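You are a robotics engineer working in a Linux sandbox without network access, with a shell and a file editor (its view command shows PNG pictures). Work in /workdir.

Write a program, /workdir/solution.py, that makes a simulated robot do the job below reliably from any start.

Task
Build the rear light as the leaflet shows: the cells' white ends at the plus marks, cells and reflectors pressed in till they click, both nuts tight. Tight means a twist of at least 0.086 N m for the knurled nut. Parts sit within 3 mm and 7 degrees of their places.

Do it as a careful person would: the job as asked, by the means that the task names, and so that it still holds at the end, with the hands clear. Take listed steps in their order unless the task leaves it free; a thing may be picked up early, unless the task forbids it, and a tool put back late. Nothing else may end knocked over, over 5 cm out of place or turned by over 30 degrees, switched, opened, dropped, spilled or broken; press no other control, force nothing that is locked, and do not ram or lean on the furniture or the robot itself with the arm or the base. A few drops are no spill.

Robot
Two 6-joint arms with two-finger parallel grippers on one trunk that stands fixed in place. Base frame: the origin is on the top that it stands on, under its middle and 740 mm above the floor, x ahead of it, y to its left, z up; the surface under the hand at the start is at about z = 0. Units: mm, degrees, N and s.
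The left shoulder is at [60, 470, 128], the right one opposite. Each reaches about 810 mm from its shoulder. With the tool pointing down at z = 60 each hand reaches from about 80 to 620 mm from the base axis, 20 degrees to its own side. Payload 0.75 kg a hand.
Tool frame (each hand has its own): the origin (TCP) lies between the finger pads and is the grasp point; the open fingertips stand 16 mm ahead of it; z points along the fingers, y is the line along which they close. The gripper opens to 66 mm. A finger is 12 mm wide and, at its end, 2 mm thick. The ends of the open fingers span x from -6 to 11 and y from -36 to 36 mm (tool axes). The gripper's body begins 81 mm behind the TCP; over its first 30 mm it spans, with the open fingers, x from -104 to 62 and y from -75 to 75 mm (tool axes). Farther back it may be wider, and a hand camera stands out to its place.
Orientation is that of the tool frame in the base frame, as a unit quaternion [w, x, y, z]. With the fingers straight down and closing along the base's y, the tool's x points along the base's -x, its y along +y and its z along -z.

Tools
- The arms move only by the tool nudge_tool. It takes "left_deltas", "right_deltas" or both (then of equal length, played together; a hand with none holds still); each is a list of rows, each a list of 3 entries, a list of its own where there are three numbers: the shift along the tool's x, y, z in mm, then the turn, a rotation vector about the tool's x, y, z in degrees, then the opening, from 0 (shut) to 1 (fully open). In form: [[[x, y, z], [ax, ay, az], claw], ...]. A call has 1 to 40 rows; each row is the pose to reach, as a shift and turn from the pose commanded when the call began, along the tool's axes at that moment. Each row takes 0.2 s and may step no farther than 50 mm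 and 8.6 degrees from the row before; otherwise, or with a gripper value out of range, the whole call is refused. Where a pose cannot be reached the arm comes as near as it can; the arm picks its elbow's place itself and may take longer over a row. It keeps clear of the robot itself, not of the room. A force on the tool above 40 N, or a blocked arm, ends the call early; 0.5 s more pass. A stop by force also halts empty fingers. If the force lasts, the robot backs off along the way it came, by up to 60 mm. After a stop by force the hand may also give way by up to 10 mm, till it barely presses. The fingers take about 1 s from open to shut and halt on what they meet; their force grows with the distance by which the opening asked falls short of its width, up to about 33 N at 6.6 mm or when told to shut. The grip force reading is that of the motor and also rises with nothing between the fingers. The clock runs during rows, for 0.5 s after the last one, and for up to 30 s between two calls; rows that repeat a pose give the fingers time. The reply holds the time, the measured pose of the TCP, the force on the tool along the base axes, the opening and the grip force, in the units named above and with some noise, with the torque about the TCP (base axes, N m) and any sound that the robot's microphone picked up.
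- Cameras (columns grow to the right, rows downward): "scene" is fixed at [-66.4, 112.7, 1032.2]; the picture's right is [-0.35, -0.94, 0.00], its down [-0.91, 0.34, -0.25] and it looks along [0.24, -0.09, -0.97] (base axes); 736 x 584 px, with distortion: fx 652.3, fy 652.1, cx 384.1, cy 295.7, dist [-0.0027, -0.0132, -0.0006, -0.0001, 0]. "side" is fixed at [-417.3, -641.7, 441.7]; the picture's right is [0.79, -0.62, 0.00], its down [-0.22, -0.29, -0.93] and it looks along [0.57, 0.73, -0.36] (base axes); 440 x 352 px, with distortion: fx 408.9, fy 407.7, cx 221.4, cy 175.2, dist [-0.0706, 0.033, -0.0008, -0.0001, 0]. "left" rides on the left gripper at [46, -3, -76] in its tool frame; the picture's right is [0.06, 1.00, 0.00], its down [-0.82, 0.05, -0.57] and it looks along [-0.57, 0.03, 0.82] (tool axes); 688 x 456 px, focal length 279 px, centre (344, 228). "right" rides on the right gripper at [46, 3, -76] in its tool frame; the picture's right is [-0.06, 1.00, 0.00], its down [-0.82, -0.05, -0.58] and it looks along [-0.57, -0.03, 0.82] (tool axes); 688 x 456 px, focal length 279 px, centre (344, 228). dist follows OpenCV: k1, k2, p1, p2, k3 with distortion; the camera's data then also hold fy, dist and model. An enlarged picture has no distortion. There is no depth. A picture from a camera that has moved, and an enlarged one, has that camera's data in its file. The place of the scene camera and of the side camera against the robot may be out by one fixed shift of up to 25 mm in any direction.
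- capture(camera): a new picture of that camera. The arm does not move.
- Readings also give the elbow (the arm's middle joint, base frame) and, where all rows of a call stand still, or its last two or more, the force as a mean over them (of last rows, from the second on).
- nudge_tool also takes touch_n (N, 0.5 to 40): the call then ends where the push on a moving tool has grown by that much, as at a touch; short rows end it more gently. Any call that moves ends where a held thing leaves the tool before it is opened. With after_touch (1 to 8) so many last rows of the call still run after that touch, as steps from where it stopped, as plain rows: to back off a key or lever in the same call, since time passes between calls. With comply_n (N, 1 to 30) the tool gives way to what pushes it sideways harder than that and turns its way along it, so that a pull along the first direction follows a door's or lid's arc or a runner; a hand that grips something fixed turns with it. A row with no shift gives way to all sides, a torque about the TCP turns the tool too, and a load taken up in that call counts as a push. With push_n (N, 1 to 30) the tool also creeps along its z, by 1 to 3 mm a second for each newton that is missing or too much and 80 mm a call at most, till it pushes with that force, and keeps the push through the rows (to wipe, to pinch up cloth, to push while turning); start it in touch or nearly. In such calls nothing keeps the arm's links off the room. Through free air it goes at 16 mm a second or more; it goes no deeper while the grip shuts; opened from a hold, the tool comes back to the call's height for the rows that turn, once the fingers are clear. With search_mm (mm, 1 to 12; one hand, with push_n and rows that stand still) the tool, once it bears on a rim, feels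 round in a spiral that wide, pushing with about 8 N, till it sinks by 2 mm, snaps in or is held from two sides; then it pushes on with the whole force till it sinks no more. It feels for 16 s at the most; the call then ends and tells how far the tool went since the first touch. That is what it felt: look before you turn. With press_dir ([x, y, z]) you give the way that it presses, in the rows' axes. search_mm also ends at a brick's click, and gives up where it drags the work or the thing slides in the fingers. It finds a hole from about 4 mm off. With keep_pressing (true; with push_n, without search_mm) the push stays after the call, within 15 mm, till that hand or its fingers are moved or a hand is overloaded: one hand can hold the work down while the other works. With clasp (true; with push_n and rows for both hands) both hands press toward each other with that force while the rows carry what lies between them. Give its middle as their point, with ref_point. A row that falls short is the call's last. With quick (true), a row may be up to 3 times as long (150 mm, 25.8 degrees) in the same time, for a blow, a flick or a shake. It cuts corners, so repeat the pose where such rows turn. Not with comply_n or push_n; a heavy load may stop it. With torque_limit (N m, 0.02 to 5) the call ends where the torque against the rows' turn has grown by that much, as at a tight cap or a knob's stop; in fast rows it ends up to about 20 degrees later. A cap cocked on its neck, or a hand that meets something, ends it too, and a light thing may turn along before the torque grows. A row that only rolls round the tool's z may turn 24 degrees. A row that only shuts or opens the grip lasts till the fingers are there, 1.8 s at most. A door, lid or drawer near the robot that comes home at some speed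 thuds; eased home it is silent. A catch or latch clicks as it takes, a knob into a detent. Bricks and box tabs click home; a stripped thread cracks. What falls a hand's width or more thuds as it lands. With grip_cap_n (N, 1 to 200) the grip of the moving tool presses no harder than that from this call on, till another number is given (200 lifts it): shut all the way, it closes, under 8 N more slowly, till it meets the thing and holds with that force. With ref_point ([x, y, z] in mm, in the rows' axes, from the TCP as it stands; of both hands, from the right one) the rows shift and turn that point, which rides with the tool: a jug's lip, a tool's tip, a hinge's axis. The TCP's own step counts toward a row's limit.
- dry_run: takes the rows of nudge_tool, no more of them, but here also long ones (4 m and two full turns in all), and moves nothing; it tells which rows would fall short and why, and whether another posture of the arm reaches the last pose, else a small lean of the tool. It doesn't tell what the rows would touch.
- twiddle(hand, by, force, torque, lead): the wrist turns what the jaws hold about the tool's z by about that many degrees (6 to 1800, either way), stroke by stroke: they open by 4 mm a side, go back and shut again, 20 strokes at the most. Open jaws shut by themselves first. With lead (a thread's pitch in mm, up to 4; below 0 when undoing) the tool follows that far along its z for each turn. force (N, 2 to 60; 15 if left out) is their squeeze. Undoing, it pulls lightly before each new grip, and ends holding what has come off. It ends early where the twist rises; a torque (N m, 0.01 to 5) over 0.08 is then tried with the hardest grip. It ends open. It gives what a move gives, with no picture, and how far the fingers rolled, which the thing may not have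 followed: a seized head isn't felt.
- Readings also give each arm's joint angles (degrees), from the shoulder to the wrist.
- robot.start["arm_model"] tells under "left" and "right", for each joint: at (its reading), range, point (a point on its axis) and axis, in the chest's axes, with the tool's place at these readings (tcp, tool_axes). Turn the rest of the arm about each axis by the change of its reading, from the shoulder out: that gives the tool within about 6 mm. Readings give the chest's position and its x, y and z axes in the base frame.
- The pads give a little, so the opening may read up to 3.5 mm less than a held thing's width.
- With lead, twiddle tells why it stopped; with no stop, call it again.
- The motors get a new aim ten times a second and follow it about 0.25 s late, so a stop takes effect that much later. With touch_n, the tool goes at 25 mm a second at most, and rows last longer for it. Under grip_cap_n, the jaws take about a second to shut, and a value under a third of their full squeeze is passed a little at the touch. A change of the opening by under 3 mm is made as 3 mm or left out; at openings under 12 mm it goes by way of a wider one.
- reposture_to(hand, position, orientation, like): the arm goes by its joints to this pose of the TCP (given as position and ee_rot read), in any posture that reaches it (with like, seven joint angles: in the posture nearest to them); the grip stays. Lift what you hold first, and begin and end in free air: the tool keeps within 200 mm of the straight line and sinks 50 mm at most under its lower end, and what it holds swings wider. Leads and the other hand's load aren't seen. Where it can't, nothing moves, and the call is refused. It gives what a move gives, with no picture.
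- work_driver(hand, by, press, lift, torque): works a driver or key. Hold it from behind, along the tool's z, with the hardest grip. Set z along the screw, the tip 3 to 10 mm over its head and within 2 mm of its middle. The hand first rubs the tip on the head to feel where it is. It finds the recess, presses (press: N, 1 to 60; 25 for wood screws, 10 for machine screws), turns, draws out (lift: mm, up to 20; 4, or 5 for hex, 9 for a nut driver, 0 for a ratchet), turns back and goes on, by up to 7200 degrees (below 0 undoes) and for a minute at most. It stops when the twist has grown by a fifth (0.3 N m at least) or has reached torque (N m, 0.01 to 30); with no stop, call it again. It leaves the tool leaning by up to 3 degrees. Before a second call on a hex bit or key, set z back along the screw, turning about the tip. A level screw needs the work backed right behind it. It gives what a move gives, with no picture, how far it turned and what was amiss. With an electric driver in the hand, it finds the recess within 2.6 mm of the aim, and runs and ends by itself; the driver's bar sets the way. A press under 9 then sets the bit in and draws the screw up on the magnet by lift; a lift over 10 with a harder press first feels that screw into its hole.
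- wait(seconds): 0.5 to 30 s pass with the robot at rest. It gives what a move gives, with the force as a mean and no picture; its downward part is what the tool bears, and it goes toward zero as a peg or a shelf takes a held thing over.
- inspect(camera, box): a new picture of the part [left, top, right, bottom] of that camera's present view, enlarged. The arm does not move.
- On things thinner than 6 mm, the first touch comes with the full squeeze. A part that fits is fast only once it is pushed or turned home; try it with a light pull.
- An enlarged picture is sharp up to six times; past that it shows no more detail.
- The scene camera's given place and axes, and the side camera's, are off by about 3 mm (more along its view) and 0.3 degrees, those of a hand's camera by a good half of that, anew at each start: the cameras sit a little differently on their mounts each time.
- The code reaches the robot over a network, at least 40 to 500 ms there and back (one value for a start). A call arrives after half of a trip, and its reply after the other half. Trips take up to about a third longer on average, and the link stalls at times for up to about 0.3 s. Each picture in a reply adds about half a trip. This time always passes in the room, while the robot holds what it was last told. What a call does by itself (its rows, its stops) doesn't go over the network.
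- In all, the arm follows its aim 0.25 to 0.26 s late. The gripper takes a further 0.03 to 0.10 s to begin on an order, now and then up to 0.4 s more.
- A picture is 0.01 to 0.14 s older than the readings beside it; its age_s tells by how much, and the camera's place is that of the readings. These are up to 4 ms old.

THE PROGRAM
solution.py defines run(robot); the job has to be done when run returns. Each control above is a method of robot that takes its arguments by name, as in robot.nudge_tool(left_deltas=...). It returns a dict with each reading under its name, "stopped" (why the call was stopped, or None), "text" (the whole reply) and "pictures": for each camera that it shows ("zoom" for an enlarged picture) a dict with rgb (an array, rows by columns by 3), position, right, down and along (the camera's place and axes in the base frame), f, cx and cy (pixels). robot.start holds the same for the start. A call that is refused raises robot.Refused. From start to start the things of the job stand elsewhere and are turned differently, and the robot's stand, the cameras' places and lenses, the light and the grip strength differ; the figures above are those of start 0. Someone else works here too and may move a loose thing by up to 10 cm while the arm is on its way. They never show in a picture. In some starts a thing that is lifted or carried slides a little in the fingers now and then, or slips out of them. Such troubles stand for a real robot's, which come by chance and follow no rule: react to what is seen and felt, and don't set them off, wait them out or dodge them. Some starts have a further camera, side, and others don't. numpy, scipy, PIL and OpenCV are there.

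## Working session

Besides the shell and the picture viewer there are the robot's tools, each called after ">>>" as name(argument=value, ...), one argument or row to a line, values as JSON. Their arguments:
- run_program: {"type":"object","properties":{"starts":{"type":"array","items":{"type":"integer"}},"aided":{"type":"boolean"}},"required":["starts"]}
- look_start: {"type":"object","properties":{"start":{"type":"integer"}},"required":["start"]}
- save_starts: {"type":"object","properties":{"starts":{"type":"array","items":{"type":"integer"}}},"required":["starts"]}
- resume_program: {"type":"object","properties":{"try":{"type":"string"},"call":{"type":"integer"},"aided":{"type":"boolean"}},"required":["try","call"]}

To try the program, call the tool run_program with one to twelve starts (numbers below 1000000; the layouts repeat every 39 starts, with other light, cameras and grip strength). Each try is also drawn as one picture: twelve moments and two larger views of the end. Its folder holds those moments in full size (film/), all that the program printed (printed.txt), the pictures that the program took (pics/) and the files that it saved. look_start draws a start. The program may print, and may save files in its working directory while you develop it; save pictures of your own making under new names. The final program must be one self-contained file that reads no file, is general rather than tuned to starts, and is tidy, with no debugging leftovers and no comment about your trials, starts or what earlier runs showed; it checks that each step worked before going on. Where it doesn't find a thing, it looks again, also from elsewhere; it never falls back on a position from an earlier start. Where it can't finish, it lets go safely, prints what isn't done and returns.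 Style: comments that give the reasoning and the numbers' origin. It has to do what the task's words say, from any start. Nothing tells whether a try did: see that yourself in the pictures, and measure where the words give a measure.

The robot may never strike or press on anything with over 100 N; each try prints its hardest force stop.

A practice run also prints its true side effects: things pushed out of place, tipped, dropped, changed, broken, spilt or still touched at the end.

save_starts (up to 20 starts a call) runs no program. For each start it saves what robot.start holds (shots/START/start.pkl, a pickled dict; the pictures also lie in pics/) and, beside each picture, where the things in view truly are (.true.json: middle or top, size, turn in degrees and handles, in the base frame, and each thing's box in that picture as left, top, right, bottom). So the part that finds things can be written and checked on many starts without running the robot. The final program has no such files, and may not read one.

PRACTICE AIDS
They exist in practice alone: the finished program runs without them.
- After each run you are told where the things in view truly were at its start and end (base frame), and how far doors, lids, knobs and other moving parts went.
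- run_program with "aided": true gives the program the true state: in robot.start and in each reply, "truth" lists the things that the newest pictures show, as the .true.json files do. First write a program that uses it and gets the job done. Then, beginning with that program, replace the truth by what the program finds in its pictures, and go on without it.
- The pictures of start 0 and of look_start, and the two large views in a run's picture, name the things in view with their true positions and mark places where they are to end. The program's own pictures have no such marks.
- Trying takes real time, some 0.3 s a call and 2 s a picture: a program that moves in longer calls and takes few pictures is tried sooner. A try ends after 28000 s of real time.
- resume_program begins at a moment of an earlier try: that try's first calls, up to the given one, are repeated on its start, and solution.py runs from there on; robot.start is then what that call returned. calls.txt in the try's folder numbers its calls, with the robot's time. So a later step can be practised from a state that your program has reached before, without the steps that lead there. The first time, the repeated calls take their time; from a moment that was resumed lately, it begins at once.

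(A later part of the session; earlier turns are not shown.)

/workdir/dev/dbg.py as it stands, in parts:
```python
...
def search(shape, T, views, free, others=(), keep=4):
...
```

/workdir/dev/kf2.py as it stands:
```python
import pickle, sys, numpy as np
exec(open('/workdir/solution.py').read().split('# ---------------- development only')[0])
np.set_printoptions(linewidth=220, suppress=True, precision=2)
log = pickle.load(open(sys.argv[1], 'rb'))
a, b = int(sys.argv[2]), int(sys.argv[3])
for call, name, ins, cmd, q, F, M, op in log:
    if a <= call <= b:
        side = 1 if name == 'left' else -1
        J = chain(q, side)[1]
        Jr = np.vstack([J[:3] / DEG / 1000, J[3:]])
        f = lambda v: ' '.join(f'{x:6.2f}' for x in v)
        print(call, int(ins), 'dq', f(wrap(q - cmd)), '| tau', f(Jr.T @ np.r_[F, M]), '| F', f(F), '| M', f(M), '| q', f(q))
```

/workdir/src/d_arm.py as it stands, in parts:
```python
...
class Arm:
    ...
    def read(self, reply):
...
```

View /workdir/runs/033_start55/film.png

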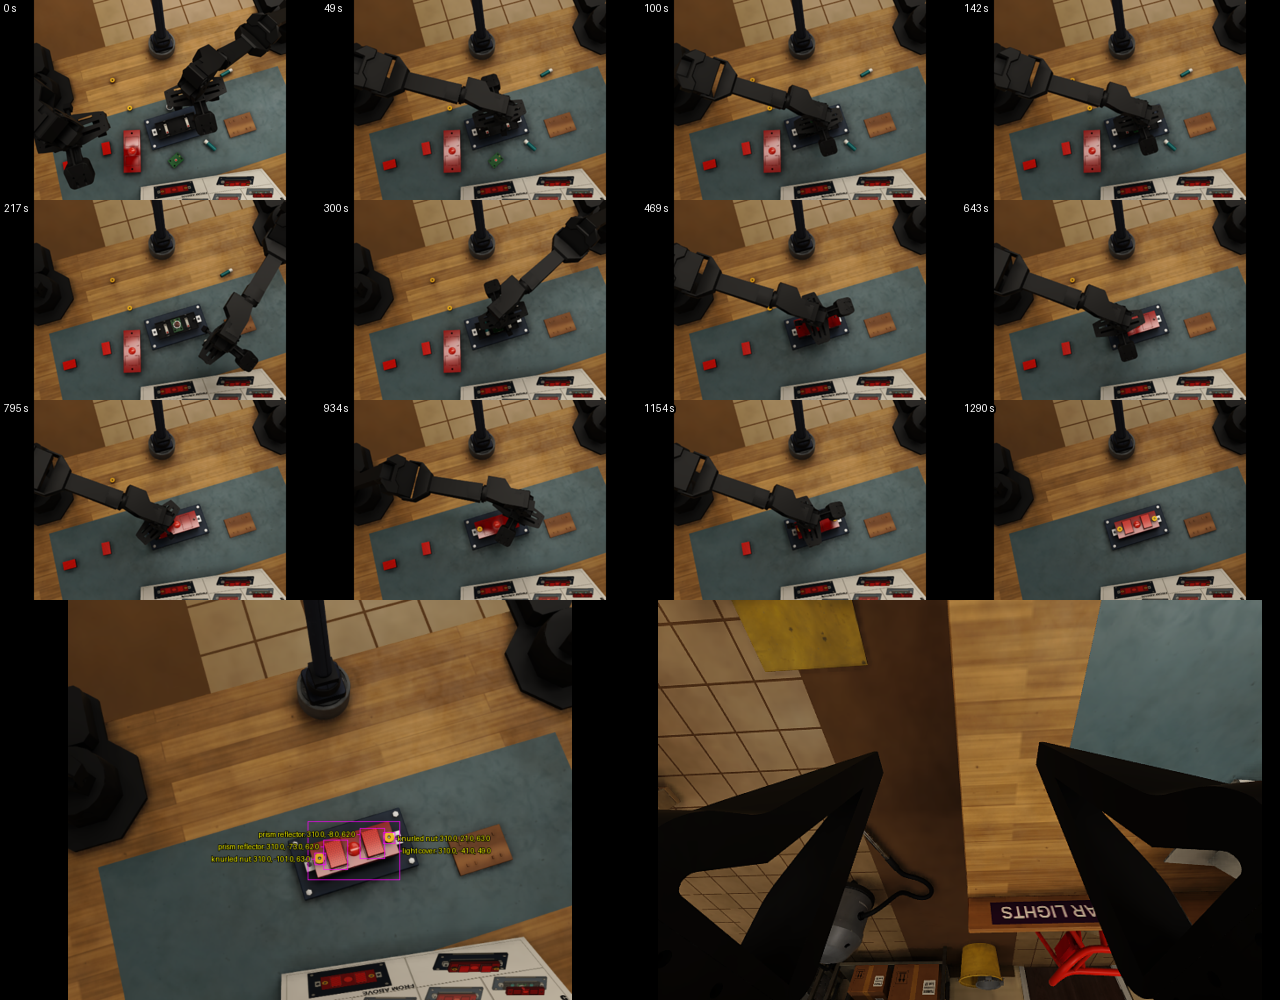

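```bash
cd /workdir && sed -n 118,238p runs/033_start55/printed.txt | cut -c1-170
```

```text
== take cover[ 345. -225.] | call 218 t 312.9 real 268
   [46] measure cover share 0.81 n 148 strain 0.5 moved [ 0.77  0.8   0.81 -0.11 -0.05  0.15]
   [47] measure cover share 0.86 n 156 strain 0.4 moved [ 0.1  -0.03  0.17 -0.18  0.06  0.04]
   come_down True calls 4 miss [0.49 0.15 0.21]
      lower d 6.0 push 0: tips [  39.73 -172.35   17.84] tilt [0.2  0.08] yaw -14.9 F [1.1 2.  5.6] open 66.0
      lower d 6.0 push 0: tips [  39.79 -172.29   11.53] tilt [0.23 0.11] yaw -15.0 F [2.1 2.5 5.3] open 66.0
      lower d 6.0 push 0: tips [  40.2  -172.09    5.98] tilt [0.19 0.07] yaw -15.0 F [2.3 1.  4.9] open 66.0
      lower d 3.0 push 0: tips [  39.33 -172.97    3.06] tilt [0.27 0.15] yaw -15.1 F [0.  0.8 4.1] open 66.0
   [48] check_hand cover share 0.87 n 148 strain 0.6 moved [ 0.05  0.81  0.3   0.   -0.03  0.08]
   held right [ 1.42  0.   18.62] lean 1 open 56.8
== put_in right cover[309. -52.] | call 235 t 343.0 real 288
   [49] check_hand cover share 0.86 n 146 strain 0.1 moved [ 0.03  0.01 -0.01  0.02 -0.01 -0.02]
   [50] sight_holder holder share 0.00 n 0 strain 0.0 moved [0. 0. 0. 0. 0. 0.]
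   come_down True calls 10 miss [0.57 1.12 0.13]
   [51] check_hand cover share 0.82 n 140 strain 0.0 moved [ 0.   -0.   -0.02  0.   -0.    0.02]
      lower d 6.0 push 0: part [ 0.84 -0.02 64.33] tilt [-0.09 -0.15] yaw 179.8 F [0.5 1.9 3.6] open 56.8
      lower d 6.0 push 0: part [ 0.6  -0.52 60.1 ] tilt [-0.12 -0.2 ] yaw 179.8 F [1.8 2.7 3.7] open 56.8
      lower d 6.0 push 0: part [ 0.94 -0.08 55.72] tilt [-0.09 -0.2 ] yaw 179.7 F [1.8 2.1 4. ] open 56.8
      lower d 6.0 push 0: part [ 0.78 -0.14 50.79] tilt [-0.09 -0.21] yaw 179.6 F [1.3 1.5 4.2] open 56.8
      lower d 6.0 push 0: part [ 0.95 -0.6  46.85] tilt [-0.21 -0.24] yaw 179.4 F [1.8 3.8 5.9] open 56.8
      lower d 6.0 push 0: part [ 1.38 -0.2  45.74] tilt [-0.35 -0.24] yaw 179.1 F [ 0.4  2.2 10.2] open 56.8
      lower d 0.0 push 3: part [ 1.32 -0.23 45.63] tilt [-0.41 -0.19] yaw 179.4 F [-1.8 -1.7  6.8] open 56.8
      lower d 0.0 push 6: part [ 0.42 -0.8  45.  ] tilt [-0.38  0.06] yaw -179.8 F [-2.5 -5.1  8.3] open 56.8
the cover does not go in; trying again
== recover  | call 259 t 370.4 real 311
== step  | call 262 t 375.4 real 315
== put_in right cover[309. -52.] | call 262 t 375.4 real 316
   [52] check_hand cover share 0.86 n 146 strain 0.2 moved [-0.03 -0.08 -0.07  0.9  -0.13 -0.05]
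   [53] sight_holder holder share 0.00 n 0 strain 0.0 moved [0. 0. 0. 0. 0. 0.]
   come_down True calls 13 miss [0.57 1.07 0.17]
   [54] check_hand cover share 0.85 n 145 strain 0.1 moved [-0.01 -0.02 -0.02 -0.01 -0.05 -0.  ]
   come_down True calls 5 miss [0.42 0.19 0.13]
   [55] check_hand cover share 0.84 n 143 strain 0.2 moved [ 0.07 -0.01 -0.21  0.1   0.04  0.08]
   come_down True calls 15 miss [0.33 0.16 0.11]
   [56] check_hand cover share 0.88 n 149 strain 0.2 moved [-0.04  0.02  0.2  -0.07  0.02 -0.05]
      lower d 6.0 push 0: part [ 0.11  0.46 62.59] tilt [ 0.04 -0.12] yaw 180.0 F [1.2 1.7 4.6] open 56.8
      lower d 6.0 push 0: part [ 0.37  0.64 56.78] tilt [-0.   -0.18] yaw 179.9 F [1.6 2.  5. ] open 56.8
      lower d 6.0 push 0: part [-0.36 -0.37 50.39] tilt [0.12 0.02] yaw 180.0 F [-1.3 -0.4  3.9] open 56.8
      lower d 6.0 push 0: part [ 0.39  0.16 45.73] tilt [-0.13 -0.05] yaw 179.8 F [1.9 3.1 7.8] open 56.8
      lower d 6.0 push 0: part [ 0.8   0.65 44.47] tilt [-0.43 -0.19] yaw 179.7 F [ 2.   3.4 12.5] open 56.8
      lower d 0.0 push 3: part [ 0.66  0.65 44.06] tilt [-0.5  -0.15] yaw 179.9 F [0.6 2.4 9.7] open 56.8
      lower d 0.0 push 6: part [ 0.56  0.38 43.83] tilt [-0.53 -0.13] yaw -179.8 F [ 1.5  1.2 11.1] open 56.8
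the cover does not go in; trying again
== recover  | call 309 t 426.0 real 357
== step  | call 312 t 431.0 real 362
== put_in right cover[309. -52.] | call 312 t 431.0 real 362
   [57] check_hand cover share 0.87 n 149 strain 0.7 moved [-0.08 -0.21 -0.09  2.54 -0.4  -0.16]
   [58] sight_holder holder share 0.00 n 0 strain 0.0 moved [0. 0. 0. 0. 0. 0.]
   come_down True calls 5 miss [0.32 0.41 0.11]
   [59] check_hand cover share 0.84 n 143 strain 0.0 moved [ 0.    0.   -0.02 -0.   -0.    0.01]
      lower d 6.0 push 0: part [-0.01 -0.56 62.89] tilt [-0.08  0.06] yaw -180.0 F [0.3 2.6 4.6] open 56.8
      lower d 6.0 push 0: part [-0.05 -0.78 56.78] tilt [-0.07  0.09] yaw 180.0 F [0.7 3.1 4.8] open 56.8
      lower d 6.0 push 0: part [ 0.31 -0.54 51.35] tilt [-0.13  0.02] yaw 180.0 F [1.2 2.3 4.1] open 56.8
      lower d 6.0 push 0: part [ 0.18 -0.88 45.45] tilt [-0.07  0.08] yaw 179.9 F [-0.5 -0.6  7.5] open 56.8
      lower d 6.0 push 0: part [ 1.21 -0.09 43.98] tilt [-0.41 -0.28] yaw 179.5 F [ 1.6  3.  11. ] open 56.8
      lower d 0.0 push 3: part [ 0.55 -0.28 43.04] tilt [-0.16 -0.21] yaw -179.9 F [-4.6 -7.6  4.2] open 56.8
      lower d 6.0 push 3: part [ 0.85 -0.07 42.65] tilt [-0.18 -0.26] yaw 179.8 F [ 0.7  1.5 15.8] open 56.8
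      lower d 0.0 push 6: part [ 0.88 -0.03 42.63] tilt [-0.2  -0.29] yaw 179.8 F [-2.1 -2.3 10.1] open 56.8
the cover does not go in; trying again
== recover  | call 330 t 447.6 real 377
== step  | call 333 t 452.7 real 381
== put_in right cover[309. -52.] | call 333 t 452.7 real 381
   [60] check_hand cover share 0.84 n 140 strain 1.1 moved [-0.08 -0.49 -0.57  4.43 -0.38 -0.21]
   [61] sight_holder holder share 0.00 n 0 strain 0.0 moved [0. 0. 0. 0. 0. 0.]
   come_down True calls 14 miss [0.38 0.22 0.39]
   [62] check_hand cover share 0.83 n 139 strain 0.1 moved [ 0.01  0.08  0.14  0.04 -0.03 -0.02]
   come_down True calls 5 miss [ 0.32 -0.6   0.19]
   [63] check_hand cover share 0.85 n 142 strain 0.1 moved [-0.   -0.06 -0.11 -0.03  0.03  0.02]
   come_down True calls 5 miss [0.44 1.15 0.44]
   [64] check_hand cover share 0.84 n 141 strain 0.0 moved [ 0.    0.    0.03  0.   -0.01  0.01]
      lower d 6.0 push 0: part [-0.22 -0.42 63.68] tilt [0.3 0. ] yaw 179.7 F [0.  0.4 3.4] open 56.8
      lower d 6.0 push 0: part [ 0.55  0.23 58.25] tilt [ 0.26 -0.01] yaw 179.6 F [1.4 1.6 4.3] open 56.8
      lower d 6.0 push 0: part [ 0.74  0.09 52.43] tilt [ 0.22 -0.03] yaw 179.5 F [1.5 2.  4.6] open 56.8
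      lower d 6.0 push 0: part [ 0.55 -0.27 46.94] tilt [ 0.27 -0.01] yaw 179.6 F [0.9 1.8 5. ] open 56.8
      lower d 6.0 push 0: part [ 1.18  0.35 44.69] tilt [ 0.13 -0.28] yaw 179.1 F [ 1.9  3.8 10.3] open 56.8
      lower d 0.0 push 3: part [ 1.1   0.29 44.58] tilt [ 0.06 -0.24] yaw 179.2 F [1.9 5.  9.1] open 56.8
      lower d 0.0 push 6: part [ 0.69  0.1  44.14] tilt [-0.18 -0.04] yaw 179.8 F [-1.  -1.   9.1] open 56.8
the cover does not go in; trying again
== recover  | call 372 t 492.0 real 414
== step  | call 375 t 497.1 real 420
== put_in right cover[309. -52.] | call 375 t 497.1 real 420
   [65] check_hand cover share 0.83 n 138 strain 0.6 moved [-0.04 -0.22 -0.3   2.39 -0.17 -0.12]
   [66] sight_holder holder share 0.00 n 0 strain 0.0 moved [0. 0. 0. 0. 0. 0.]
   come_down True calls 12 miss [ 0.46 -0.46  0.09]
   [67] check_hand cover share 0.83 n 139 strain 0.0 moved [0.01 0.04 0.05 0.   0.01 0.01]
   come_down True calls 19 miss [0.42 1.29 0.14]
   [68] check_hand cover share 0.84 n 140 strain 0.1 moved [ 0.    0.05  0.07  0.03 -0.03 -0.01]
   come_down True calls 10 miss [0.39 0.01 0.21]
   [69] check_hand cover share 0.83 n 139 strain 0.1 moved [0.01 0.02 0.07 0.01 0.01 0.01]
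      lower d 6.0 push 0: part [ 0.33  0.67 62.17] tilt [0.13 0.03] yaw 179.8 F [0.9 2.5 4.7] open 56.8
      lower d 6.0 push 0: part [ 0.41  0.31 55.92] tilt [0.11 0.07] yaw 179.7 F [1.5 1.2 4. ] open 56.8
      lower d 6.0 push 0: part [-0.    0.63 50.02] tilt [0.05 0.04] yaw 179.6 F [1.2 2.5 5.1] open 56.8
      lower d 6.0 push 0: part [ 0.3   0.87 45.4 ] tilt [-0.06 -0.01] yaw 179.8 F [2.2 3.  7.9] open 56.8
      lower d 6.0 push 0: part [ 0.83  0.63 44.12] tilt [-0.29 -0.16] yaw 179.7 F [ 2.4  3.3 14.1] open 56.8
      lower d 0.0 push 3: part [ 0.47  0.47 43.8 ] tilt [-0.43 -0.01] yaw 180.0 F [-2.6 -4.   6.1] open 56.8
      lower d 0.0 push 6: part [ 0.5   0.41 43.66] tilt [-0.56  0.09] yaw 179.9 F [ 1.5  2.3 11. ] open 56.8
the cover does not go in; trying again
== recover  | call 430 t 554.7 real 464
== step  | call 433 t 559.8 real 468
== put_in right cover[309. -52.] | call 433 t 559.8 real 468
   [70] check_hand cover share 0.86 n 145 strain 0.6 moved [-0.04 -0.11 -0.16  2.28 -0.23 -0.26]
   [71] sight_holder holder share 0.00 n 0 strain 0.0 moved [0. 0. 0. 0. 0. 0.]
   come_down True calls 5 miss [0.48 0.12 0.3 ]
   [72] check_hand cover share 0.87 n 146 strain 0.0 moved [ 0.    0.01  0.03 -0.01 -0.02 -0.  ]
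   come_down True calls 6 miss [ 0.41 -0.25  0.26]
   [73] check_hand cover share 0.87 n 146 strain 0.1 moved [-0.   -0.02 -0.06 -0.    0.02  0.02]
   come_down True calls 20 miss [0.57 0.25 0.26]
   [74] check_hand cover share 0.86 n 145 strain 0.0 moved [-0.    0.01  0.04 -0.01 -0.01  0.  ]
      lower d 6.0 push 0: part [ 0.56 -0.63 61.7 ] tilt [-0.19  0.03] yaw 180.0 F [1.4 2.7 4.1] open 56.8
      lower d 6.0 push 0: part [ 1.02 -0.23 56.24] tilt [-0.33 -0.07] yaw 179.9 F [0.7 2.  4.7] open 56.8
      lower d 6.0 push 0: part [ 0.84 -0.44 50.15] tilt [-0.25 -0.01] yaw 179.9 F [-0.6  0.8  3.9] open 56.8
      lower d 6.0 push 0: part [ 1.67  0.11 43.99] tilt [-0.36 -0.04] yaw 179.8 F [1.  2.1 4.4] open 56.8
      lower d 6.0 push 0: part [ 1.67 -0.43 38.08] tilt [-0.35 -0.06] yaw 179.8 F [1.8 2.  4.6] open 56.8
      lower d 1.7 push 0: part [ 1.79 -0.4  37.88] tilt [-0.38 -0.09] yaw 179.8 F [2.  3.  7.5] open 56.8
      lower d 0.0 push 3: part [ 1.67 -0.44 37.68] tilt [-0.36 -0.09] yaw 179.7 F [ 3.1  5.3 11.4] open 56.8
      lower d 0.0 push 6: part [ 1.68 -0.53 37.68] tilt [-0.37 -0.08] yaw 179.8 F [ 1.3  2.3 10.4] open 56.8
== make_fast cover[309. -52.] | call 483 t 613.3 real 507
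== inspect_seat cover[309. -52.] | call 483 t 613.3 real 507
   [75] sight_holder holder share 0.74 n 103 strain 1.0 moved [-0.08 -0.3  -0.33  0.04 -0.06 -0.  ]
   [76] check_place cover share 0.83 n 145 strain 0.7 moved [-0.5  -0.36 -0.24 -0.01 -0.04  0.19]
   seat [  0.36  -0.56  37.78   0.12  -0.02 179.83] offset [ 0.66 -0.12  0.2 ] ([310.0, -41.0, 49.0], -90.0, 0)
```

```bash
cd /workdir && python3 dev/kf2.py runs/033_start55/log.pkl 236 262
```

```text
236 1 dq  -0.29   1.49   0.96  -0.04  -0.09  -0.21 | tau  -0.22   2.67   1.64  -0.19  -0.39  -0.03 | F   1.00   0.00  -7.70 | M   0.10  -0.31   0.04 | q  43.59   9.18 104.21  -3.60  65.12  59.80
237 1 dq  -0.15   0.37   0.93  -0.02  -0.05  -0.09 | tau  -0.12   2.19   5.14  -0.01   2.97  -0.02 | F  -7.90 -14.50  -3.90 | M   0.23  -0.28   0.04 | q  61.91  30.81  71.21  -4.20  77.15 -27.00
238 1 dq   0.24   2.12   0.94  -0.32  -0.12   0.01 | tau  -0.02   2.82   0.21  -0.06  -1.27  -0.01 | F   3.00   5.10  -6.20 | M   0.06  -0.12   0.02 | q  61.90  30.68  70.64  -4.20  77.84 -26.70
241 1 dq   0.10   0.22   0.19  -0.22   0.08   0.03 | tau  -0.15  -1.89  -1.62  -0.19  -0.22  -0.00 | F   1.50   2.10   4.20 | M  -0.30   0.08  -0.02 | q  61.61  30.59  71.34  -3.79  76.94 -26.90
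242 1 dq  -0.12   0.14   0.54   0.05  -0.18  -0.20 | tau  -0.58  -2.02  -1.85  -0.14  -0.35   0.04 | F   2.50   2.30   4.40 | M  -0.20   0.26  -0.06 | q  61.92  30.67  71.78  -4.09  76.60 -26.90
243 1 dq   0.05   0.26   0.57  -0.04   0.08  -0.21 | tau  -0.01  -1.38  -0.49  -0.18   0.48  -0.05 | F  -0.30  -0.70   3.50 | M  -0.36   0.05   0.03 | q  61.56  30.98  71.81  -3.62  76.62 -26.70
244 1 dq  -0.17   0.41   0.22   0.05   0.46  -0.01 | tau  -0.63  -1.17  -0.10  -0.16   0.68   0.02 | F   0.10  -2.20   3.10 | M  -0.23   0.22  -0.04 | q  61.70  31.13  71.83  -3.90  76.26 -26.50
245 1 dq  -0.14   0.35   0.03   0.07   0.36  -0.16 | tau   0.26  -1.97  -1.86   0.13  -0.37   0.02 | F   1.20   3.30   4.30 | M  -0.26   0.24  -0.04 | q  61.73  31.23  72.06  -3.89  75.58 -26.60
246 1 dq  -0.09   0.22   0.27  -0.15   0.11   0.03 | tau  -0.40  -1.58  -1.04  -0.29   0.04  -0.03 | F   1.10   0.30   3.50 | M  -0.22   0.03   0.01 | q  61.78  30.58  71.10  -4.11  77.01 -26.90
247 1 dq  -0.08   0.27   0.19  -0.25   0.10  -0.02 | tau  -0.01  -2.21  -1.67  -0.12  -0.14  -0.02 | F   1.00   1.70   4.80 | M  -0.25   0.10   0.00 | q  61.79  30.79  71.35  -4.10  76.85 -26.50
248 1 dq   0.02   0.39   0.01  -0.05   0.35  -0.18 | tau   0.36  -1.84  -1.33  -0.01  -0.03  -0.03 | F   0.10   1.60   4.10 | M  -0.28   0.05   0.01 | q  61.72  30.98  71.61  -3.69  76.62 -27.10
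249 1 dq  -0.01   0.39   0.32   0.04   0.04  -0.04 | tau  -0.18  -1.66  -1.95  -0.02  -0.58  -0.02 | F   2.60   3.80   3.60 | M  -0.24   0.28   0.00 | q  61.69  30.99  72.46  -3.90  75.55 -26.70
250 1 dq  -0.01   0.31   0.24   0.04   0.09  -0.06 | tau   0.28  -1.68  -1.57   0.15  -0.26   0.03 | F   0.90   2.90   3.80 | M  -0.27   0.24  -0.05 | q  61.69  30.98  72.56  -3.90  75.36 -26.70
252 1 dq  -0.04   0.34   0.06   0.05   0.19  -0.03 | tau   0.22  -1.56  -1.25   0.12  -0.06   0.02 | F   0.50   1.90   3.60 | M  -0.26   0.23  -0.04 | q  61.66  31.29  73.07  -3.92  74.48 -26.60
253 1 dq  -0.06   0.15   0.26   0.06   0.11  -0.09 | tau  -0.14  -1.66  -1.62  -0.01  -0.30   0.01 | F   1.80   2.70   3.70 | M  -0.27   0.26  -0.03 | q  61.65  31.34  73.80  -3.92  73.63 -26.60
254 1 dq  -0.09   0.29   0.06   0.11   0.19  -0.05 | tau  -0.30  -1.82  -1.59  -0.05  -0.21   0.02 | F   1.80   2.10   4.00 | M  -0.25   0.26  -0.04 | q  61.63  31.70  74.05  -3.89  73.04 -26.50
255 1 dq  -0.09   0.29   0.16   0.12   0.07  -0.00 | tau  -0.24  -1.87  -1.42  -0.02  -0.04   0.03 | F   1.30   1.50   4.20 | M  -0.26   0.27  -0.05 | q  61.63  31.95  74.61  -3.89  72.23 -26.40
256 1 dq  -0.10   0.11   0.28   0.04   0.05   0.13 | tau   0.12  -2.84  -2.54  -0.01  -0.47   0.02 | F   1.80   3.80   5.90 | M  -0.33   0.21  -0.05 | q  61.63  32.05  75.22  -3.99  71.44 -26.20
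257 1 dq  -0.07  -0.00  -0.09  -0.07   0.46   0.48 | tau   0.22  -4.69  -3.01  -0.12   0.11   0.12 | F   0.40   2.20  10.20 | M  -0.58   0.13  -0.16 | q  61.66  32.17  75.23  -4.11  71.23 -25.80
258 1 dq  -0.03  -0.03   0.17  -0.22  -0.30   0.34 | tau   0.24  -3.41  -1.45  -0.05   0.29   0.13 | F  -1.80  -1.70   6.80 | M   0.06  -0.21  -0.12 | q  61.70  32.18  75.24  -4.20  71.24 -26.00
259 1 dq   0.07  -0.34   0.03  -0.37  -0.17  -0.36 | tau  -0.15  -3.92  -0.91  -0.49   0.96  -0.03 | F  -2.50  -5.10   8.30 | M  -0.05  -0.40   0.03 | q  61.80  32.21  75.32  -4.30  71.36 -26.70
260 1 dq   0.01   1.19   0.36  -0.10   0.21   0.00 | tau  -0.03   0.13  -0.39   0.08  -0.33   0.02 | F   1.00   1.70  -0.40 | M  -0.01   0.11  -0.02 | q  61.81  32.29  75.18  -4.39  71.57 -26.70
261 1 dq   0.01   1.19   0.35  -0.09   0.20   0.00 | tau  -0.11   0.54   0.10   0.10  -0.10   0.02 | F   0.66   0.83  -1.02 | M  -0.03   0.16  -0.03 | q  61.81  32.29  75.17  -4.39  71.55 -26.70
262 1 dq   0.09   2.31   0.64  -0.10   0.25  -0.21 | tau  -0.27   3.54   1.47  -0.04  -0.72  -0.00 | F   1.50   1.40  -7.90 | M   0.30  -0.18   0.03 | q  61.90  30.91  71.63  -4.40  76.72 -26.80
```

```bash
cd /workdir && for d in runs/02[5-8]_* runs/033_*; do echo "$d cover-fail: $(grep -c 'cover does not go in' $d/printed.txt) other: $(grep 'trying again' $d/printed.txt | grep -vc 'cover does not go in') come_down calls: $(grep come_down $d/printed.txt | awk '{s+=$4;n++} END {if (n) printf "%d in %d", s, n}') $(grep END $d/printed.txt)"; done; cat dev/mo.py; python3 - <<'EOF'
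import cv2, numpy as np
d='/workdir/runs/033_start55/'
ims=[cv2.imread(d+f'fit{n:03d}.jpg') for n in (50,51,75,76)]
ims=[cv2.resize(i,(688,456)) for i in ims]
cv2.imwrite('/workdir/dev/m.png',np.vstack([np.hstack(ims[:2]),np.hstack(ims[2:])]))
EOF
```

```text
runs/025_start1 cover-fail: 0 other: 0 come_down calls: 5 in 1 
runs/026_start1 cover-fail: 0 other: 0 come_down calls: 148 in 18 END calls 856 real 501
runs/027_start17 cover-fail: 0 other: 4 come_down calls: 280 in 37 END calls 867 real 907
runs/027_start5 cover-fail: 1 other: 1 come_down calls: 312 in 34 END calls 927 real 943
runs/027_start8 cover-fail: 0 other: 20 come_down calls: 134 in 14 END calls 519 real 487
runs/028_start47 cover-fail: 0 other: 3 come_down calls: 406 in 43 END calls 1054 real 1166
runs/028_start55 cover-fail: 0 other: 13 come_down calls: 246 in 15 END calls 1093 real 1269
runs/028_start57 cover-fail: 1 other: 1 come_down calls: 322 in 34 END calls 1109 real 1017
runs/028_start58 cover-fail: 0 other: 0 come_down calls: 337 in 30 END calls 841 real 899
runs/028_start72 cover-fail: 1 other: 0 come_down calls: 240 in 30 END calls 755 real 766
runs/028_start76 cover-fail: 1 other: 5 come_down calls: 433 in 42 END calls 1103 real 1154
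runs/033_start55 cover-fail: 5 other: 0 come_down calls: 351 in 46 END calls 919 real 1019
import cv2,sys,numpy as np,glob
# usage: mo.py out ncols scale files...
out,nc,sc=sys.argv[1],int(sys.argv[2]),float(sys.argv[3])
ims=[]
for f in sys.argv[4:]:
    i=cv2.imread(f); 
    i=(255*(i/255.)**0.7).astype(np.uint8)
    i=cv2.resize(i,(int(688*sc),int(688*sc*i.shape[0]/i.shape[1])),interpolation=cv2.INTER_AREA); cv2.putText(i,f.split('/')[-1][:-4],(4,14),0,.45,(0,255,255),1); ims.append(i)
H=max(i.shape[0] for i in ims); ims=[np.pad(i,((0,H-i.shape[0]),(0,0),(0,0))) for i in ims]
while len(ims)%nc: ims.append(ims[0]*0)
cv2.imwrite(out,np.vstack([np.hstack(ims[k:k+nc]) for k in range(0,len(ims),nc)]))
```

View /workdir/dev/m.png

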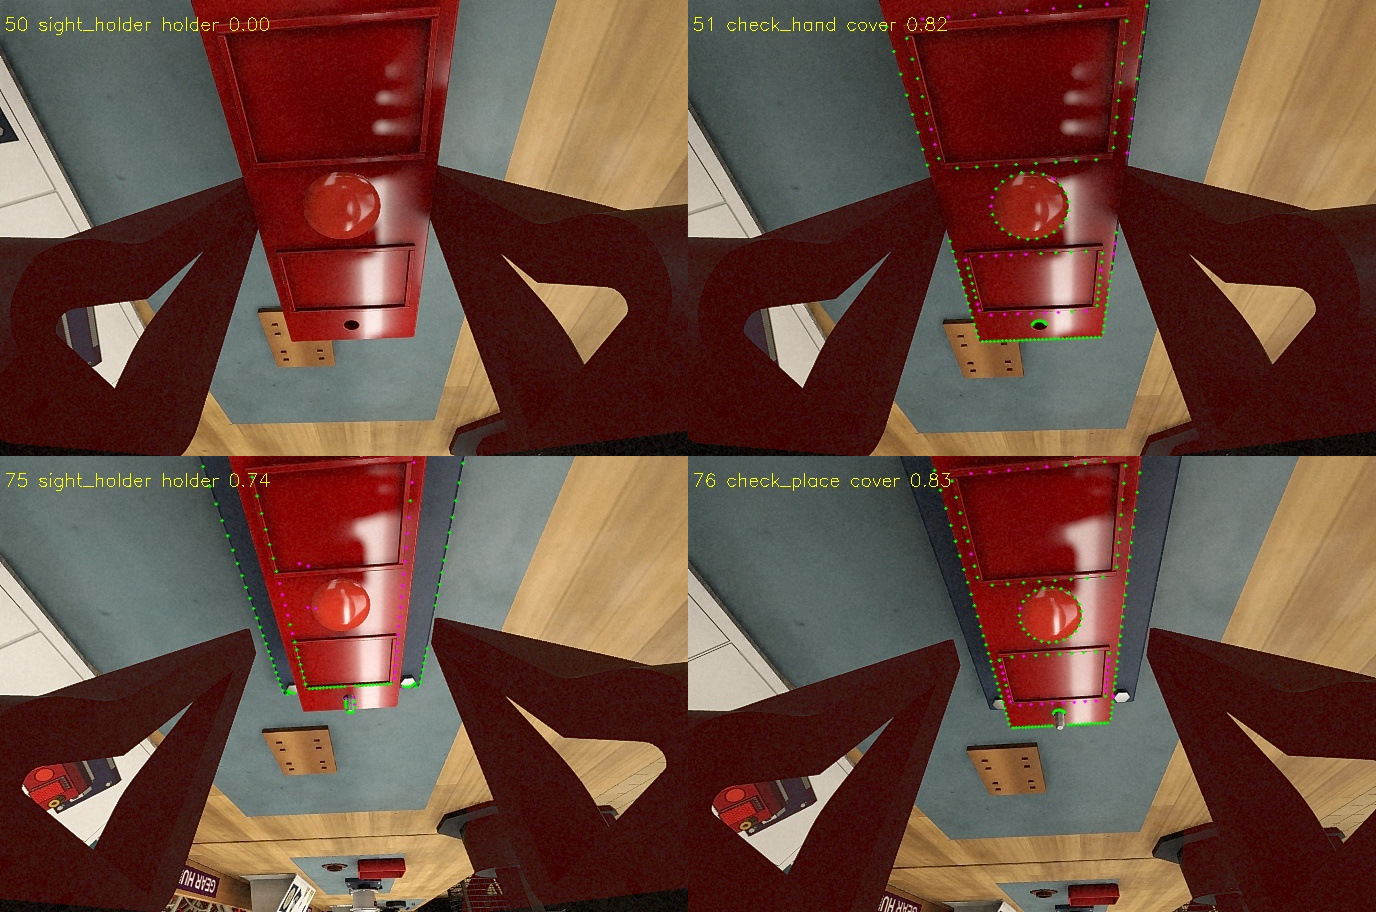

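```bash
cd /workdir && sed -n 1,310p src/b_vision.py
```

```text
# ----------------------------------------------------------------------------------------
# Vision: a thing's pose is found by laying its known edges onto the edges in a picture.
# ----------------------------------------------------------------------------------------
# A tone is a mix of log R, G, B that is higher on a thing than beside it. Steps in it do not
# depend on exposure or colour cast. ANY takes a step of either sign.
ANY, LIGHT, DARK, RED, GREEN, TEAL, YELLOW, BLUE, PALE = range(9)
TONES = np.array([[0, 0, 0], [.33, .34, .33], [-.33, -.34, -.33], [1, -.7, -.3], [-.6, 1, -.4],
                  [-1, .6, .4], [.4, .6, -1], [-.5, -1.5, 2], [.2, 0, .8]], np.float32)
OUTLINE, MARK, FLANK = range(3)


class View:
    """One picture with its lens and the camera's pose as read."""

    def __init__(self, picture, hidden=()):
        self.rgb = np.asarray(picture["rgb"])
        self.f, self.centre = float(picture["f"]), np.array([picture["cx"], picture["cy"]])
        self.dist = np.array(picture.get("dist", [0] * 5), float)
        self.fy = float(picture.get("fy", self.f))
        u, _, vt = np.linalg.svd(np.array([picture[k] for k in ("right", "down", "along")], float).T)
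        self.pose = pose(picture["position"], u @ vt)
        self.size = np.array(self.rgb.shape[1::-1])
        self.smooth = cv2.GaussianBlur(self.rgb.astype(np.float32), (0, 0), 0.7)
        self.clear = np.ones(self.rgb.shape[:2], np.uint8)
        for outline in hidden:
            cv2.fillPoly(self.clear, [np.round(self.project(outline)).astype(np.int32)], 0)

    def project(self, points):
        """Pixels of points given in the camera's frame."""
        n = points[..., :2] / np.maximum(points[..., 2:], 1.0)
        if self.dist.any():
            r2 = np.minimum((n * n).sum(-1, keepdims=True), 1.5)
            n = n * (1 + self.dist[0] * r2 + self.dist[1] * r2 * r2)
        return n * [self.f, self.fy] + self.centre

    def shows(self, pixels, margin=3):
        inside = ((pixels >= margin) & (pixels < self.size - 1 - margin)).all(-1)
        at = np.clip(np.round(pixels), 0, self.size - 1).astype(int)
        return inside & (self.clear[at[..., 1], at[..., 0]] > 0)

    def colours(self, pixels):
        flat = pixels.reshape(len(pixels), -1, 2).astype(np.float32)
        found = cv2.remap(self.smooth, flat, None, cv2.INTER_LINEAR, borderMode=cv2.BORDER_REPLICATE)
        return found.reshape(pixels.shape[:-1] + (3,))


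class Shape:
    """Points along a thing's edges, and boxes that stand for its bulk.

    An OUTLINE point lies on a rounded edge between two faces and counts while just one of them
    faces the camera. A MARK is a border on one face. A FLANK lies on a cylinder's axis and
    stands for one of its two sides. Each has the direction that leads off the thing.
    """

    def __init__(self, rough=0.2):
        self.points = np.zeros((0, 15))     # place, tangent, two normals, radius, kind, tone
        self.boxes = []
        self.rough = rough                  # how far the true edges may stray from these

    def add(self, places, tangent, first, second, radius, kind, tone):
        rows = np.zeros((len(places), 15))
        rows[:, :3], rows[:, 3:6], rows[:, 6:9], rows[:, 9:12] = places, tangent, first, second
        rows[:, 12:] = radius, kind, tone
        self.points = np.vstack([self.points, rows])

    def line(self, a, b, first, second, kind, tone, radius=0.0, count=None):
        a, b = np.array(a, float), np.array(b, float)
        count = count or int(np.clip(round(norm(b - a) / 1.5), 2, 36))
        along = (np.arange(count)[:, None] + 0.8) / (count + 0.6)
        self.add(a + along * (b - a), unit(b - a), first, second, radius, kind, tone)

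    def ring(self, centre, size, face, kind, tone, radius=0.0, count=40, hole=False):
        a = unit(np.cross(face, EY))
        t = (np.arange(count)[:, None] + 0.5) * 2 * math.pi / count
        out = np.cos(t) * a + np.sin(t) * np.cross(face, a)
        self.add(np.array(centre) + out * (size - radius) - face * radius, np.cross(face, out), face,
                 -out if hole else out, radius, kind, tone)

    def flanks(self, a, b, size, tone, count=None):
        for side in (EX, -EX):
            self.line(a, b, side, side, FLANK, tone, size, count)

    def border(self, corners, z, kind, tone, radius=0.0, face=EZ, count=None):
        """The sides of a level polygon whose corners run anticlockwise."""
        corners = np.c_[corners, np.full(len(corners), z)]
        for a, b in zip(corners, np.roll(corners, -1, 0)):
            out = unit(np.cross(b - a, EZ))
            inward = (out + face) * radius
            self.line(a - inward, b - inward, face, out, kind, tone, radius, count)

    def band(self, corners, z, tone, count):
        """The lower end of a colour on the sides of an upright prism."""
        corners = np.c_[corners, np.full(len(corners), z)]
        for a, b in zip(corners, np.roll(corners, -1, 0)):
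            self.line(a, b, unit(np.cross(b - a, EZ)), -EZ, MARK, tone, count=count)

    def uprights(self, half_x, half_y, low, high, tone, radius, count):
        for x, y in rectangle(0, 0, half_x - radius, half_y - radius):
            self.line((x, y, low), (x, y, high), np.sign(x) * EX, np.sign(y) * EY, OUTLINE, tone, radius, count)

    def solid(self, centre, half_x, half_y, low, high):
        self.boxes.append((np.array([centre[0], centre[1], (low + high) / 2]),
                           np.array([half_x, half_y, (high - low) / 2])))

    def round_solid(self, centre, size, low, high):
        for a in (20, 45, 70):
            self.solid(centre, size * math.cos(a * DEG), size * math.sin(a * DEG), low, high)

    def distance(self, points):
        """From each point to the nearest box; below zero inside."""
        centres, halves = np.transpose(self.boxes, (1, 0, 2))
        beyond = np.abs(points[:, None] - centres) - halves
        return (np.linalg.norm(np.maximum(beyond, 0), axis=2) + np.minimum(beyond.max(2), 0)).min(1)

    def hides(self, points, eye, margin):
        """Which of the points lie behind this shape's boxes, grown by margin, as seen from eye."""
        hidden = np.zeros(len(points), bool)
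        ray = eye - points
        ray[np.abs(ray) < 1e-6] = 1e-6
        for centre, half in self.boxes:
            a, b = (centre - half - margin - points) / ray, (centre + half + margin - points) / ray
            enter, leave = np.minimum(a, b).max(1), np.maximum(a, b).min(1)
            hidden |= (enter < leave) & (enter > 0) & (enter < 1)
        return hidden

    def seen_from(self, eye):
        """Places, tangents, outward directions and tones of all points, and which of them show."""
        P = self.points
        kind, first, second = P[:, 13], P[:, 6:9], P[:, 9:12]
        sight = unit(eye - P[:, :3])
        a, b = (sight * first).sum(1), (sight * second).sum(1)
        across = unit(np.cross(P[:, 3:6], sight))
        lean = np.where((kind == MARK)[:, None], second, first + second)
        sign = np.where(kind == FLANK, first[:, 0], np.sign((across * lean).sum(1)))
        out = across * sign[:, None]
        places = P[:, :3] + out * P[:, 12:13]
        shown = np.where(kind == MARK, a > 0.15, (kind == FLANK) | (a * b < 0))
        return places, P[:, 3:6], out, P[:, 14].astype(int), shown & ~self.hides(places, eye, 0.2)


def rectangle(x, y, half_x, half_y):
    return np.array([[1, 1], [-1, 1], [-1, -1], [1, -1]]) * [half_x, half_y] + [x, y]


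def visible_edges(shape, T, view, others=()):
    """Edge points of the shape, at T in the camera's frame, that the view should show."""
    places, tangents, out, tones, shown = shape.seen_from(inverse(T)[:3, 3])
    points = carry(T, places)
    for other, where in others:
        back = inverse(where)
        within = carry(back, points)
        shown &= ~other.hides(within, back[:3, 3], 0.8) & (other.distance(within) > -0.7)
    pixels = view.project(points)
    shown &= view.shows(pixels) & (points[:, 2] > 20)
    index = np.flatnonzero(shown)
    points, pixels = points[index], pixels[index]
    along = unit(view.project(points + 0.1 * tangents[index] @ T[:3, :3].T) - pixels)
    normals = along[:, ::-1] * [1, -1]
    outward = view.project(points + 0.1 * out[index] @ T[:3, :3].T) - pixels
    normals *= np.where((normals * outward).sum(1, keepdims=True) < 0, -1, 1)
    return places[index], pixels, normals, tones[index], index


def edge_profiles(view, pixels, normals, tones, reach):
    """How much each place within reach pixels across an edge looks like it (0 to 1), and the step."""
    steps = np.arange(-reach - 2, reach + 3)[None, :, None, None]
    beside = np.array([-1.5, 0, 1.5])[None, None, :, None]
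    n = normals[:, None, None, :]
    rgb = view.colours(pixels[:, None, None, :] + n * steps + n[..., ::-1] * [1, -1] * beside).mean(2)
    size = np.linalg.norm(rgb[:, :-2] - rgb[:, 2:], axis=2)
    log = np.log(rgb + 20)                   # the 20 keeps the grain in dark places small
    drop = log[:, :-2] - log[:, 2:]
    signed = np.einsum("nkc,nc->nk", drop, TONES[tones])
    signed = np.where((tones == ANY)[:, None], np.linalg.norm(drop, axis=2) * 0.6, signed)
    signed = np.maximum(signed - 0.02, 0)
    return signed / (signed + 0.12), size


def find_edges(view, pixels, normals, tones, reach):
    """For each point, the offset of the best edge along its normal and that edge's quality."""
    quality, size = edge_profiles(view, pixels, normals, tones, reach)
    before, here, after = size[:, :-2], size[:, 1:-1], size[:, 2:]
    offsets = np.arange(-reach, reach + 1)
    score = quality[:, 1:-1] * ((here >= before) & (here > after))
    best = (score * np.exp(-0.7 * (offsets / reach) ** 2)).argmax(1)
    at = np.arange(len(best)), best
    fine = 0.5 * (before[at] - after[at]) / np.minimum(before[at] - 2 * here[at] + after[at], -1e-6)
    return offsets[best] + np.clip(fine, -0.5, 0.5), score[at]


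def freedom(frame, shifts, turns, origin):
    """Twists (columns) of a thing at origin when frame shifts and turns along its own axes by these sizes."""
    R, lever = frame[:3, :3], origin - frame[:3, 3]
    columns = [np.r_[R[:, k] * s, 0, 0, 0] for k, s in enumerate(shifts) if s]
    columns += [np.r_[np.cross(R[:, k], lever) * s * DEG, R[:, k] * s] for k, s in enumerate(turns) if s]
    return np.array(columns).T


def pixel_slopes(view, T, places, normals):
    """Pixels along each normal per unit of a twist of T."""
    points = carry(T, places)
    z = points[:, 2:]
    slope = np.c_[normals, -(normals * points[:, :2] / z).sum(1)] * view.f / z
    return np.c_[slope, np.cross(points - T[:3, 3], slope) * DEG]


class Fit:
    """A pose in the camera's frame with its covariance, the share and number of edge points that
    agree with it, and how many standard deviations it lies from what was expected."""

    def __init__(self, T, share=0.0, count=0, strain=0.0, information=0.0):
        self.pose, self.share, self.count, self.strain = T, share, count, strain
        # Neighbouring points err alike, so they count for a quarter each.
        self.covariance = np.linalg.inv(information / 4 + np.eye(6) * 1e-4)


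def refine(shape, T, views, free, others=(), reach=6, start=None):
    """Gauss-Newton on the edges; free holds the twists, of one standard deviation each, that T may take."""
    z = np.zeros(free.shape[1]) if start is None else np.array(start, float)
    fit, slack = Fit(T), max(1.2, shape.rough * views[0].f / max(T[2, 3], 50))      # in pixels
    for width in (reach, reach, reach * 0.6, reach * 0.4, 0, 0):
        width = int(max(width, slack + 1))
        now = displaced(T, free @ z)
        slopes, offsets, weights = [], [], []
        for view in views:
            places, pixels, normals, tones, _ = visible_edges(shape, now, view, others)
            if len(places):
                offset, quality = find_edges(view, pixels, normals, tones, width)
                slopes.append(pixel_slopes(view, now, places, normals))
                offsets.append(offset)
                weights.append(quality)
        if sum(map(len, offsets)) < 8:
            return Fit(T)
        slopes, e, quality = np.vstack(slopes), np.concatenate(offsets), np.concatenate(weights)
        J, step = slopes @ free, np.zeros_like(z)
        for scale in np.geomspace(width * 0.5, max(width * 0.15, slack / 2), 5):
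            w = quality / (1 + ((e - J @ step) / scale) ** 2) ** 2 / max(scale, 1.0) ** 2
            H = J.T @ (J * w[:, None]) + np.eye(len(z))
            step = np.linalg.solve(H, J.T @ (w * e) - z)
        z += step
        agree = (np.abs(e - J @ step) < slack) & (quality > 0.25)
        fit = Fit(displaced(T, free @ z), agree.mean(), int(agree.sum()), norm(z), slopes.T @ (slopes * w[:, None]))
    return fit


def gradients(rgb, width):
    """The fall of log colour over so many pixels, to the right and downward."""
    log = cv2.GaussianBlur(np.log(rgb + 20), (0, 0), width * 0.4)
    return cv2.Sobel(log, -1, 1, 0, scale=-width / 8), cv2.Sobel(log, -1, 0, 1, scale=-width / 8)


def likeness(drop, tone):
    """From -1 to 1: how much a fall of log colour is like an edge of this tone."""
    signed = np.linalg.norm(drop, axis=-1) * 0.6 if tone == ANY else drop @ TONES[tone]
    return signed / (np.abs(signed) + 0.12)


def search(shape, T, views, free, others=(), keep=4):
    """Like refine, but from afar: slides the edges over the first view and refines the best matches."""
    view = views[0]
    places, pixels, normals, tones, _ = visible_edges(shape, T, view, others)
    if len(places) < 8:
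        return Fit(T)
    every = max(1, len(places) // 130)
    places, pixels, normals, tones = places[::every], pixels[::every], normals[::every], tones[::every]
    moves = np.concatenate([pixel_slopes(view, T, places, np.tile(n, (len(places), 1))) @ free
                            for n in np.eye(2)])
    _, spread, axes = np.linalg.svd(moves / math.sqrt(len(places)), full_matrices=False)
    if spread[0] < 2.0:
        return refine(shape, T, views, free, others)
    # A grid out to 2.7 standard deviations along the directions that move the edges most.
    pitch = 3.0
    while np.prod(2 * np.floor(2.7 * spread / pitch) + 1) > 30000:
        pitch *= 1.15
    ranges = [np.arange(-(2.7 * s // pitch), 2.7 * s // pitch + 1) * pitch / max(s, 1e-6) for s in spread]
    grid = np.stack(np.meshgrid(*ranges), -1).reshape(-1, len(spread))
    grid = grid[np.linalg.norm(grid, axis=1) < 3.2] @ axes
    shifted = (moves @ grid.T).reshape(2, len(places), -1) + pixels.T[:, :, None]
    x, y = (np.clip(np.round(shifted[k]), 0, view.size[k] - 1).astype(int) for k in (0, 1))
    window = np.s_[y.min():y.max() + 1, x.min():x.max() + 1]
    (gx, gy), clear = gradients(view.smooth[window], pitch), view.clear[window]
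    x, y, score = x - x.min(), y - y.min(), np.zeros(len(grid))
    for i, (n, tone) in enumerate(zip(normals, tones)):
        score += likeness(gx[y[i], x[i]] * n[0] + gy[y[i], x[i]] * n[1], tone) * clear[y[i], x[i]]
    score = score / len(places) - 0.006 * (grid ** 2).sum(1)
    fits = []
    for _ in range(keep):
        best = score.argmax()
        if score[best] < 0:
            break
        fits.append(refine(shape, T, views, free, others, max(6, 1.5 * pitch), grid[best]))
        score[np.linalg.norm((grid - grid[best]) @ axes.T * spread, axis=1) < 1.7 * pitch] = -1
    return max(fits, key=lambda fit: fit.share * fit.count * (fit.strain < 7), default=Fit(T))


def from_above(view, camera, centre, half, pitch):
    """A square of a level plane, as a camera at the same point would show it looking straight down."""
    count = 2 * math.ceil(half / pitch) + 1
    fine = math.ceil(pitch)
    steps = (np.arange(count * fine) - (count * fine - 1) / 2) * pitch / fine
    points = carry(inverse(camera), centre + steps[None, :, None] * EX - steps[:, None, None] * EY)
    pixels = view.project(points)
    rgb = cv2.resize(view.colours(pixels), (count, count), interpolation=cv2.INTER_AREA)
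    eye = camera[:3, 3] - centre
    flat = View(dict(rgb=rgb, f=eye[2] / pitch, cx=count // 2 + eye[0] / pitch, cy=count // 2 - eye[1] / pitch,
                     position=camera[:3, 3], right=EX, down=-EY, along=-EZ))
    shown = (view.shows(pixels) & (points[..., 2] > 20))[::fine, ::fine]
    return flat, cv2.erode(shown.astype(np.uint8), np.ones((3, 3)))
```

```bash
cd /workdir && cat > dev/pe.py <<'EOF'
import re,sys,glob,numpy as np
np.set_printoptions(linewidth=200,suppress=True,precision=2)
kind=sys.argv[1]
for d in sys.argv[2:]:
    L=open(d+'/printed.txt').read().split('\n')
    for i,l in enumerate(L):
        if l.startswith('== put_in') and kind in l:
            rows=[]; res=None
            for m in L[i+1:]:
                if m.startswith('== put_in') or m.startswith('== step') or m.startswith('== recover'): break
                g=re.search(r'lower d.*part \[(.*?)\] tilt \[(.*?)\] yaw (\S+) F \[(.*?)\]',m)
                if g: rows.append(np.r_[np.fromstring(g[1],sep=' '),(float(g[3])+90)%180-90,np.fromstring(g[4],sep=' ')[2]])
                g=re.search(r'seat \[(.*?)\]',m)
                if g: res=np.fromstring(g[1],sep=' '); break
            if not rows: continue
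            rows=np.array(rows)
            free=[r for r in rows if r[4]<6.5]
            print(d[5:],l.split()[2],'first',rows[0][[0,1,3]],'last free',(free[-1] if free else rows[0])[:4],'end',rows[-1][:4],'seen',None if res is None else np.r_[res[:3],(res[5]+90)%180-90])
EOF
python3 dev/pe.py cover runs/02[78]_* runs/033_*
```

```text
027_start17 right first [ 0.19  0.52 -0.1 ] last free [ 0.14  0.47 37.58 -0.1 ] end [ 0.15  0.37 37.58 -0.1 ] seen [-0.24  0.01 37.44 -0.52]
027_start5 right first [-1.12  0.66  0.3 ] last free [-0.56  1.32 43.67 -0.1 ] end [-0.99  0.79 43.7  -0.1 ] seen None
027_start5 right first [-0.81 -0.24  0.  ] last free [-0.38  0.45 37.75 -0.3 ] end [-0.38  0.45 37.65 -0.3 ] seen [ 0.13 -0.6  37.69 -0.39]
028_start47 right first [0.33 0.29 0.  ] last free [ 0.82 -0.98 38.81 -0.1 ] end [ 1.03 -0.82 37.51 -0.2 ] seen [ 0.35 -0.15 37.4  -0.2 ]
028_start57 right first [-0.94 -1.55  0.  ] last free [-0.63 -0.79 45.98  0.  ] end [-0.65 -0.82 45.88  0.  ] seen None
028_start57 right first [ 0.72 -0.55 -0.3 ] last free [ 0.65 -0.65 37.48 -0.6 ] end [ 0.66 -0.63 37.49 -0.6 ] seen [-0.22  0.19 37.45 -0.48]
028_start58 right first [-0.67 -0.89 -0.2 ] last free [ 0.16 -0.36 40.06 -0.2 ] end [ 0.26 -0.08 37.67 -0.2 ] seen [-0.02  0.47 37.58 -0.13]
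028_start72 right first [-0.46  0.6   0.1 ] last free [-0.64  0.43 51.16  0.1 ] end [-0.84  1.01 42.5   0.3 ] seen None
028_start72 right first [-0.03  0.37  0.  ] last free [-0.31  0.94 37.33  0.1 ] end [-0.41  0.83 37.25  0.1 ] seen [ 0.07 -0.35 37.58  0.15]
028_start76 right first [0.26 0.35 0.1 ] last free [-0.15 -0.88 45.31  0.  ] end [-0.23 -1.04 43.98  0.  ] seen None
028_start76 right first [-0.32 -0.64  0.2 ] last free [ 0.38 -0.35 37.7   0.4 ] end [ 0.44 -0.32 37.5   0.3 ] seen [-0.42 -0.27 37.48  0.23]
033_start55 right first [ 0.84 -0.02 -0.2 ] last free [ 0.95 -0.6  46.85 -0.6 ] end [ 0.42 -0.8  45.    0.2 ] seen None
033_start55 right first [0.11 0.46 0.  ] last free [-0.36 -0.37 50.39  0.  ] end [ 0.56  0.38 43.83  0.2 ] seen None
033_start55 right first [-0.01 -0.56  0.  ] last free [ 0.55 -0.28 43.04  0.1 ] end [ 0.88 -0.03 42.63 -0.2 ] seen None
033_start55 right first [-0.22 -0.42 -0.3 ] last free [ 0.55 -0.27 46.94 -0.4 ] end [ 0.69  0.1  44.14 -0.2 ] seen None
033_start55 right first [ 0.33  0.67 -0.2 ] last free [ 0.47  0.47 43.8   0.  ] end [ 0.5   0.41 43.66 -0.1 ] seen None
033_start55 right first [ 0.56 -0.63  0.  ] last free [ 1.67 -0.43 38.08 -0.2 ] end [ 1.68 -0.53 37.68 -0.2 ] seen [ 0.36 -0.56 37.78 -0.17]
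```

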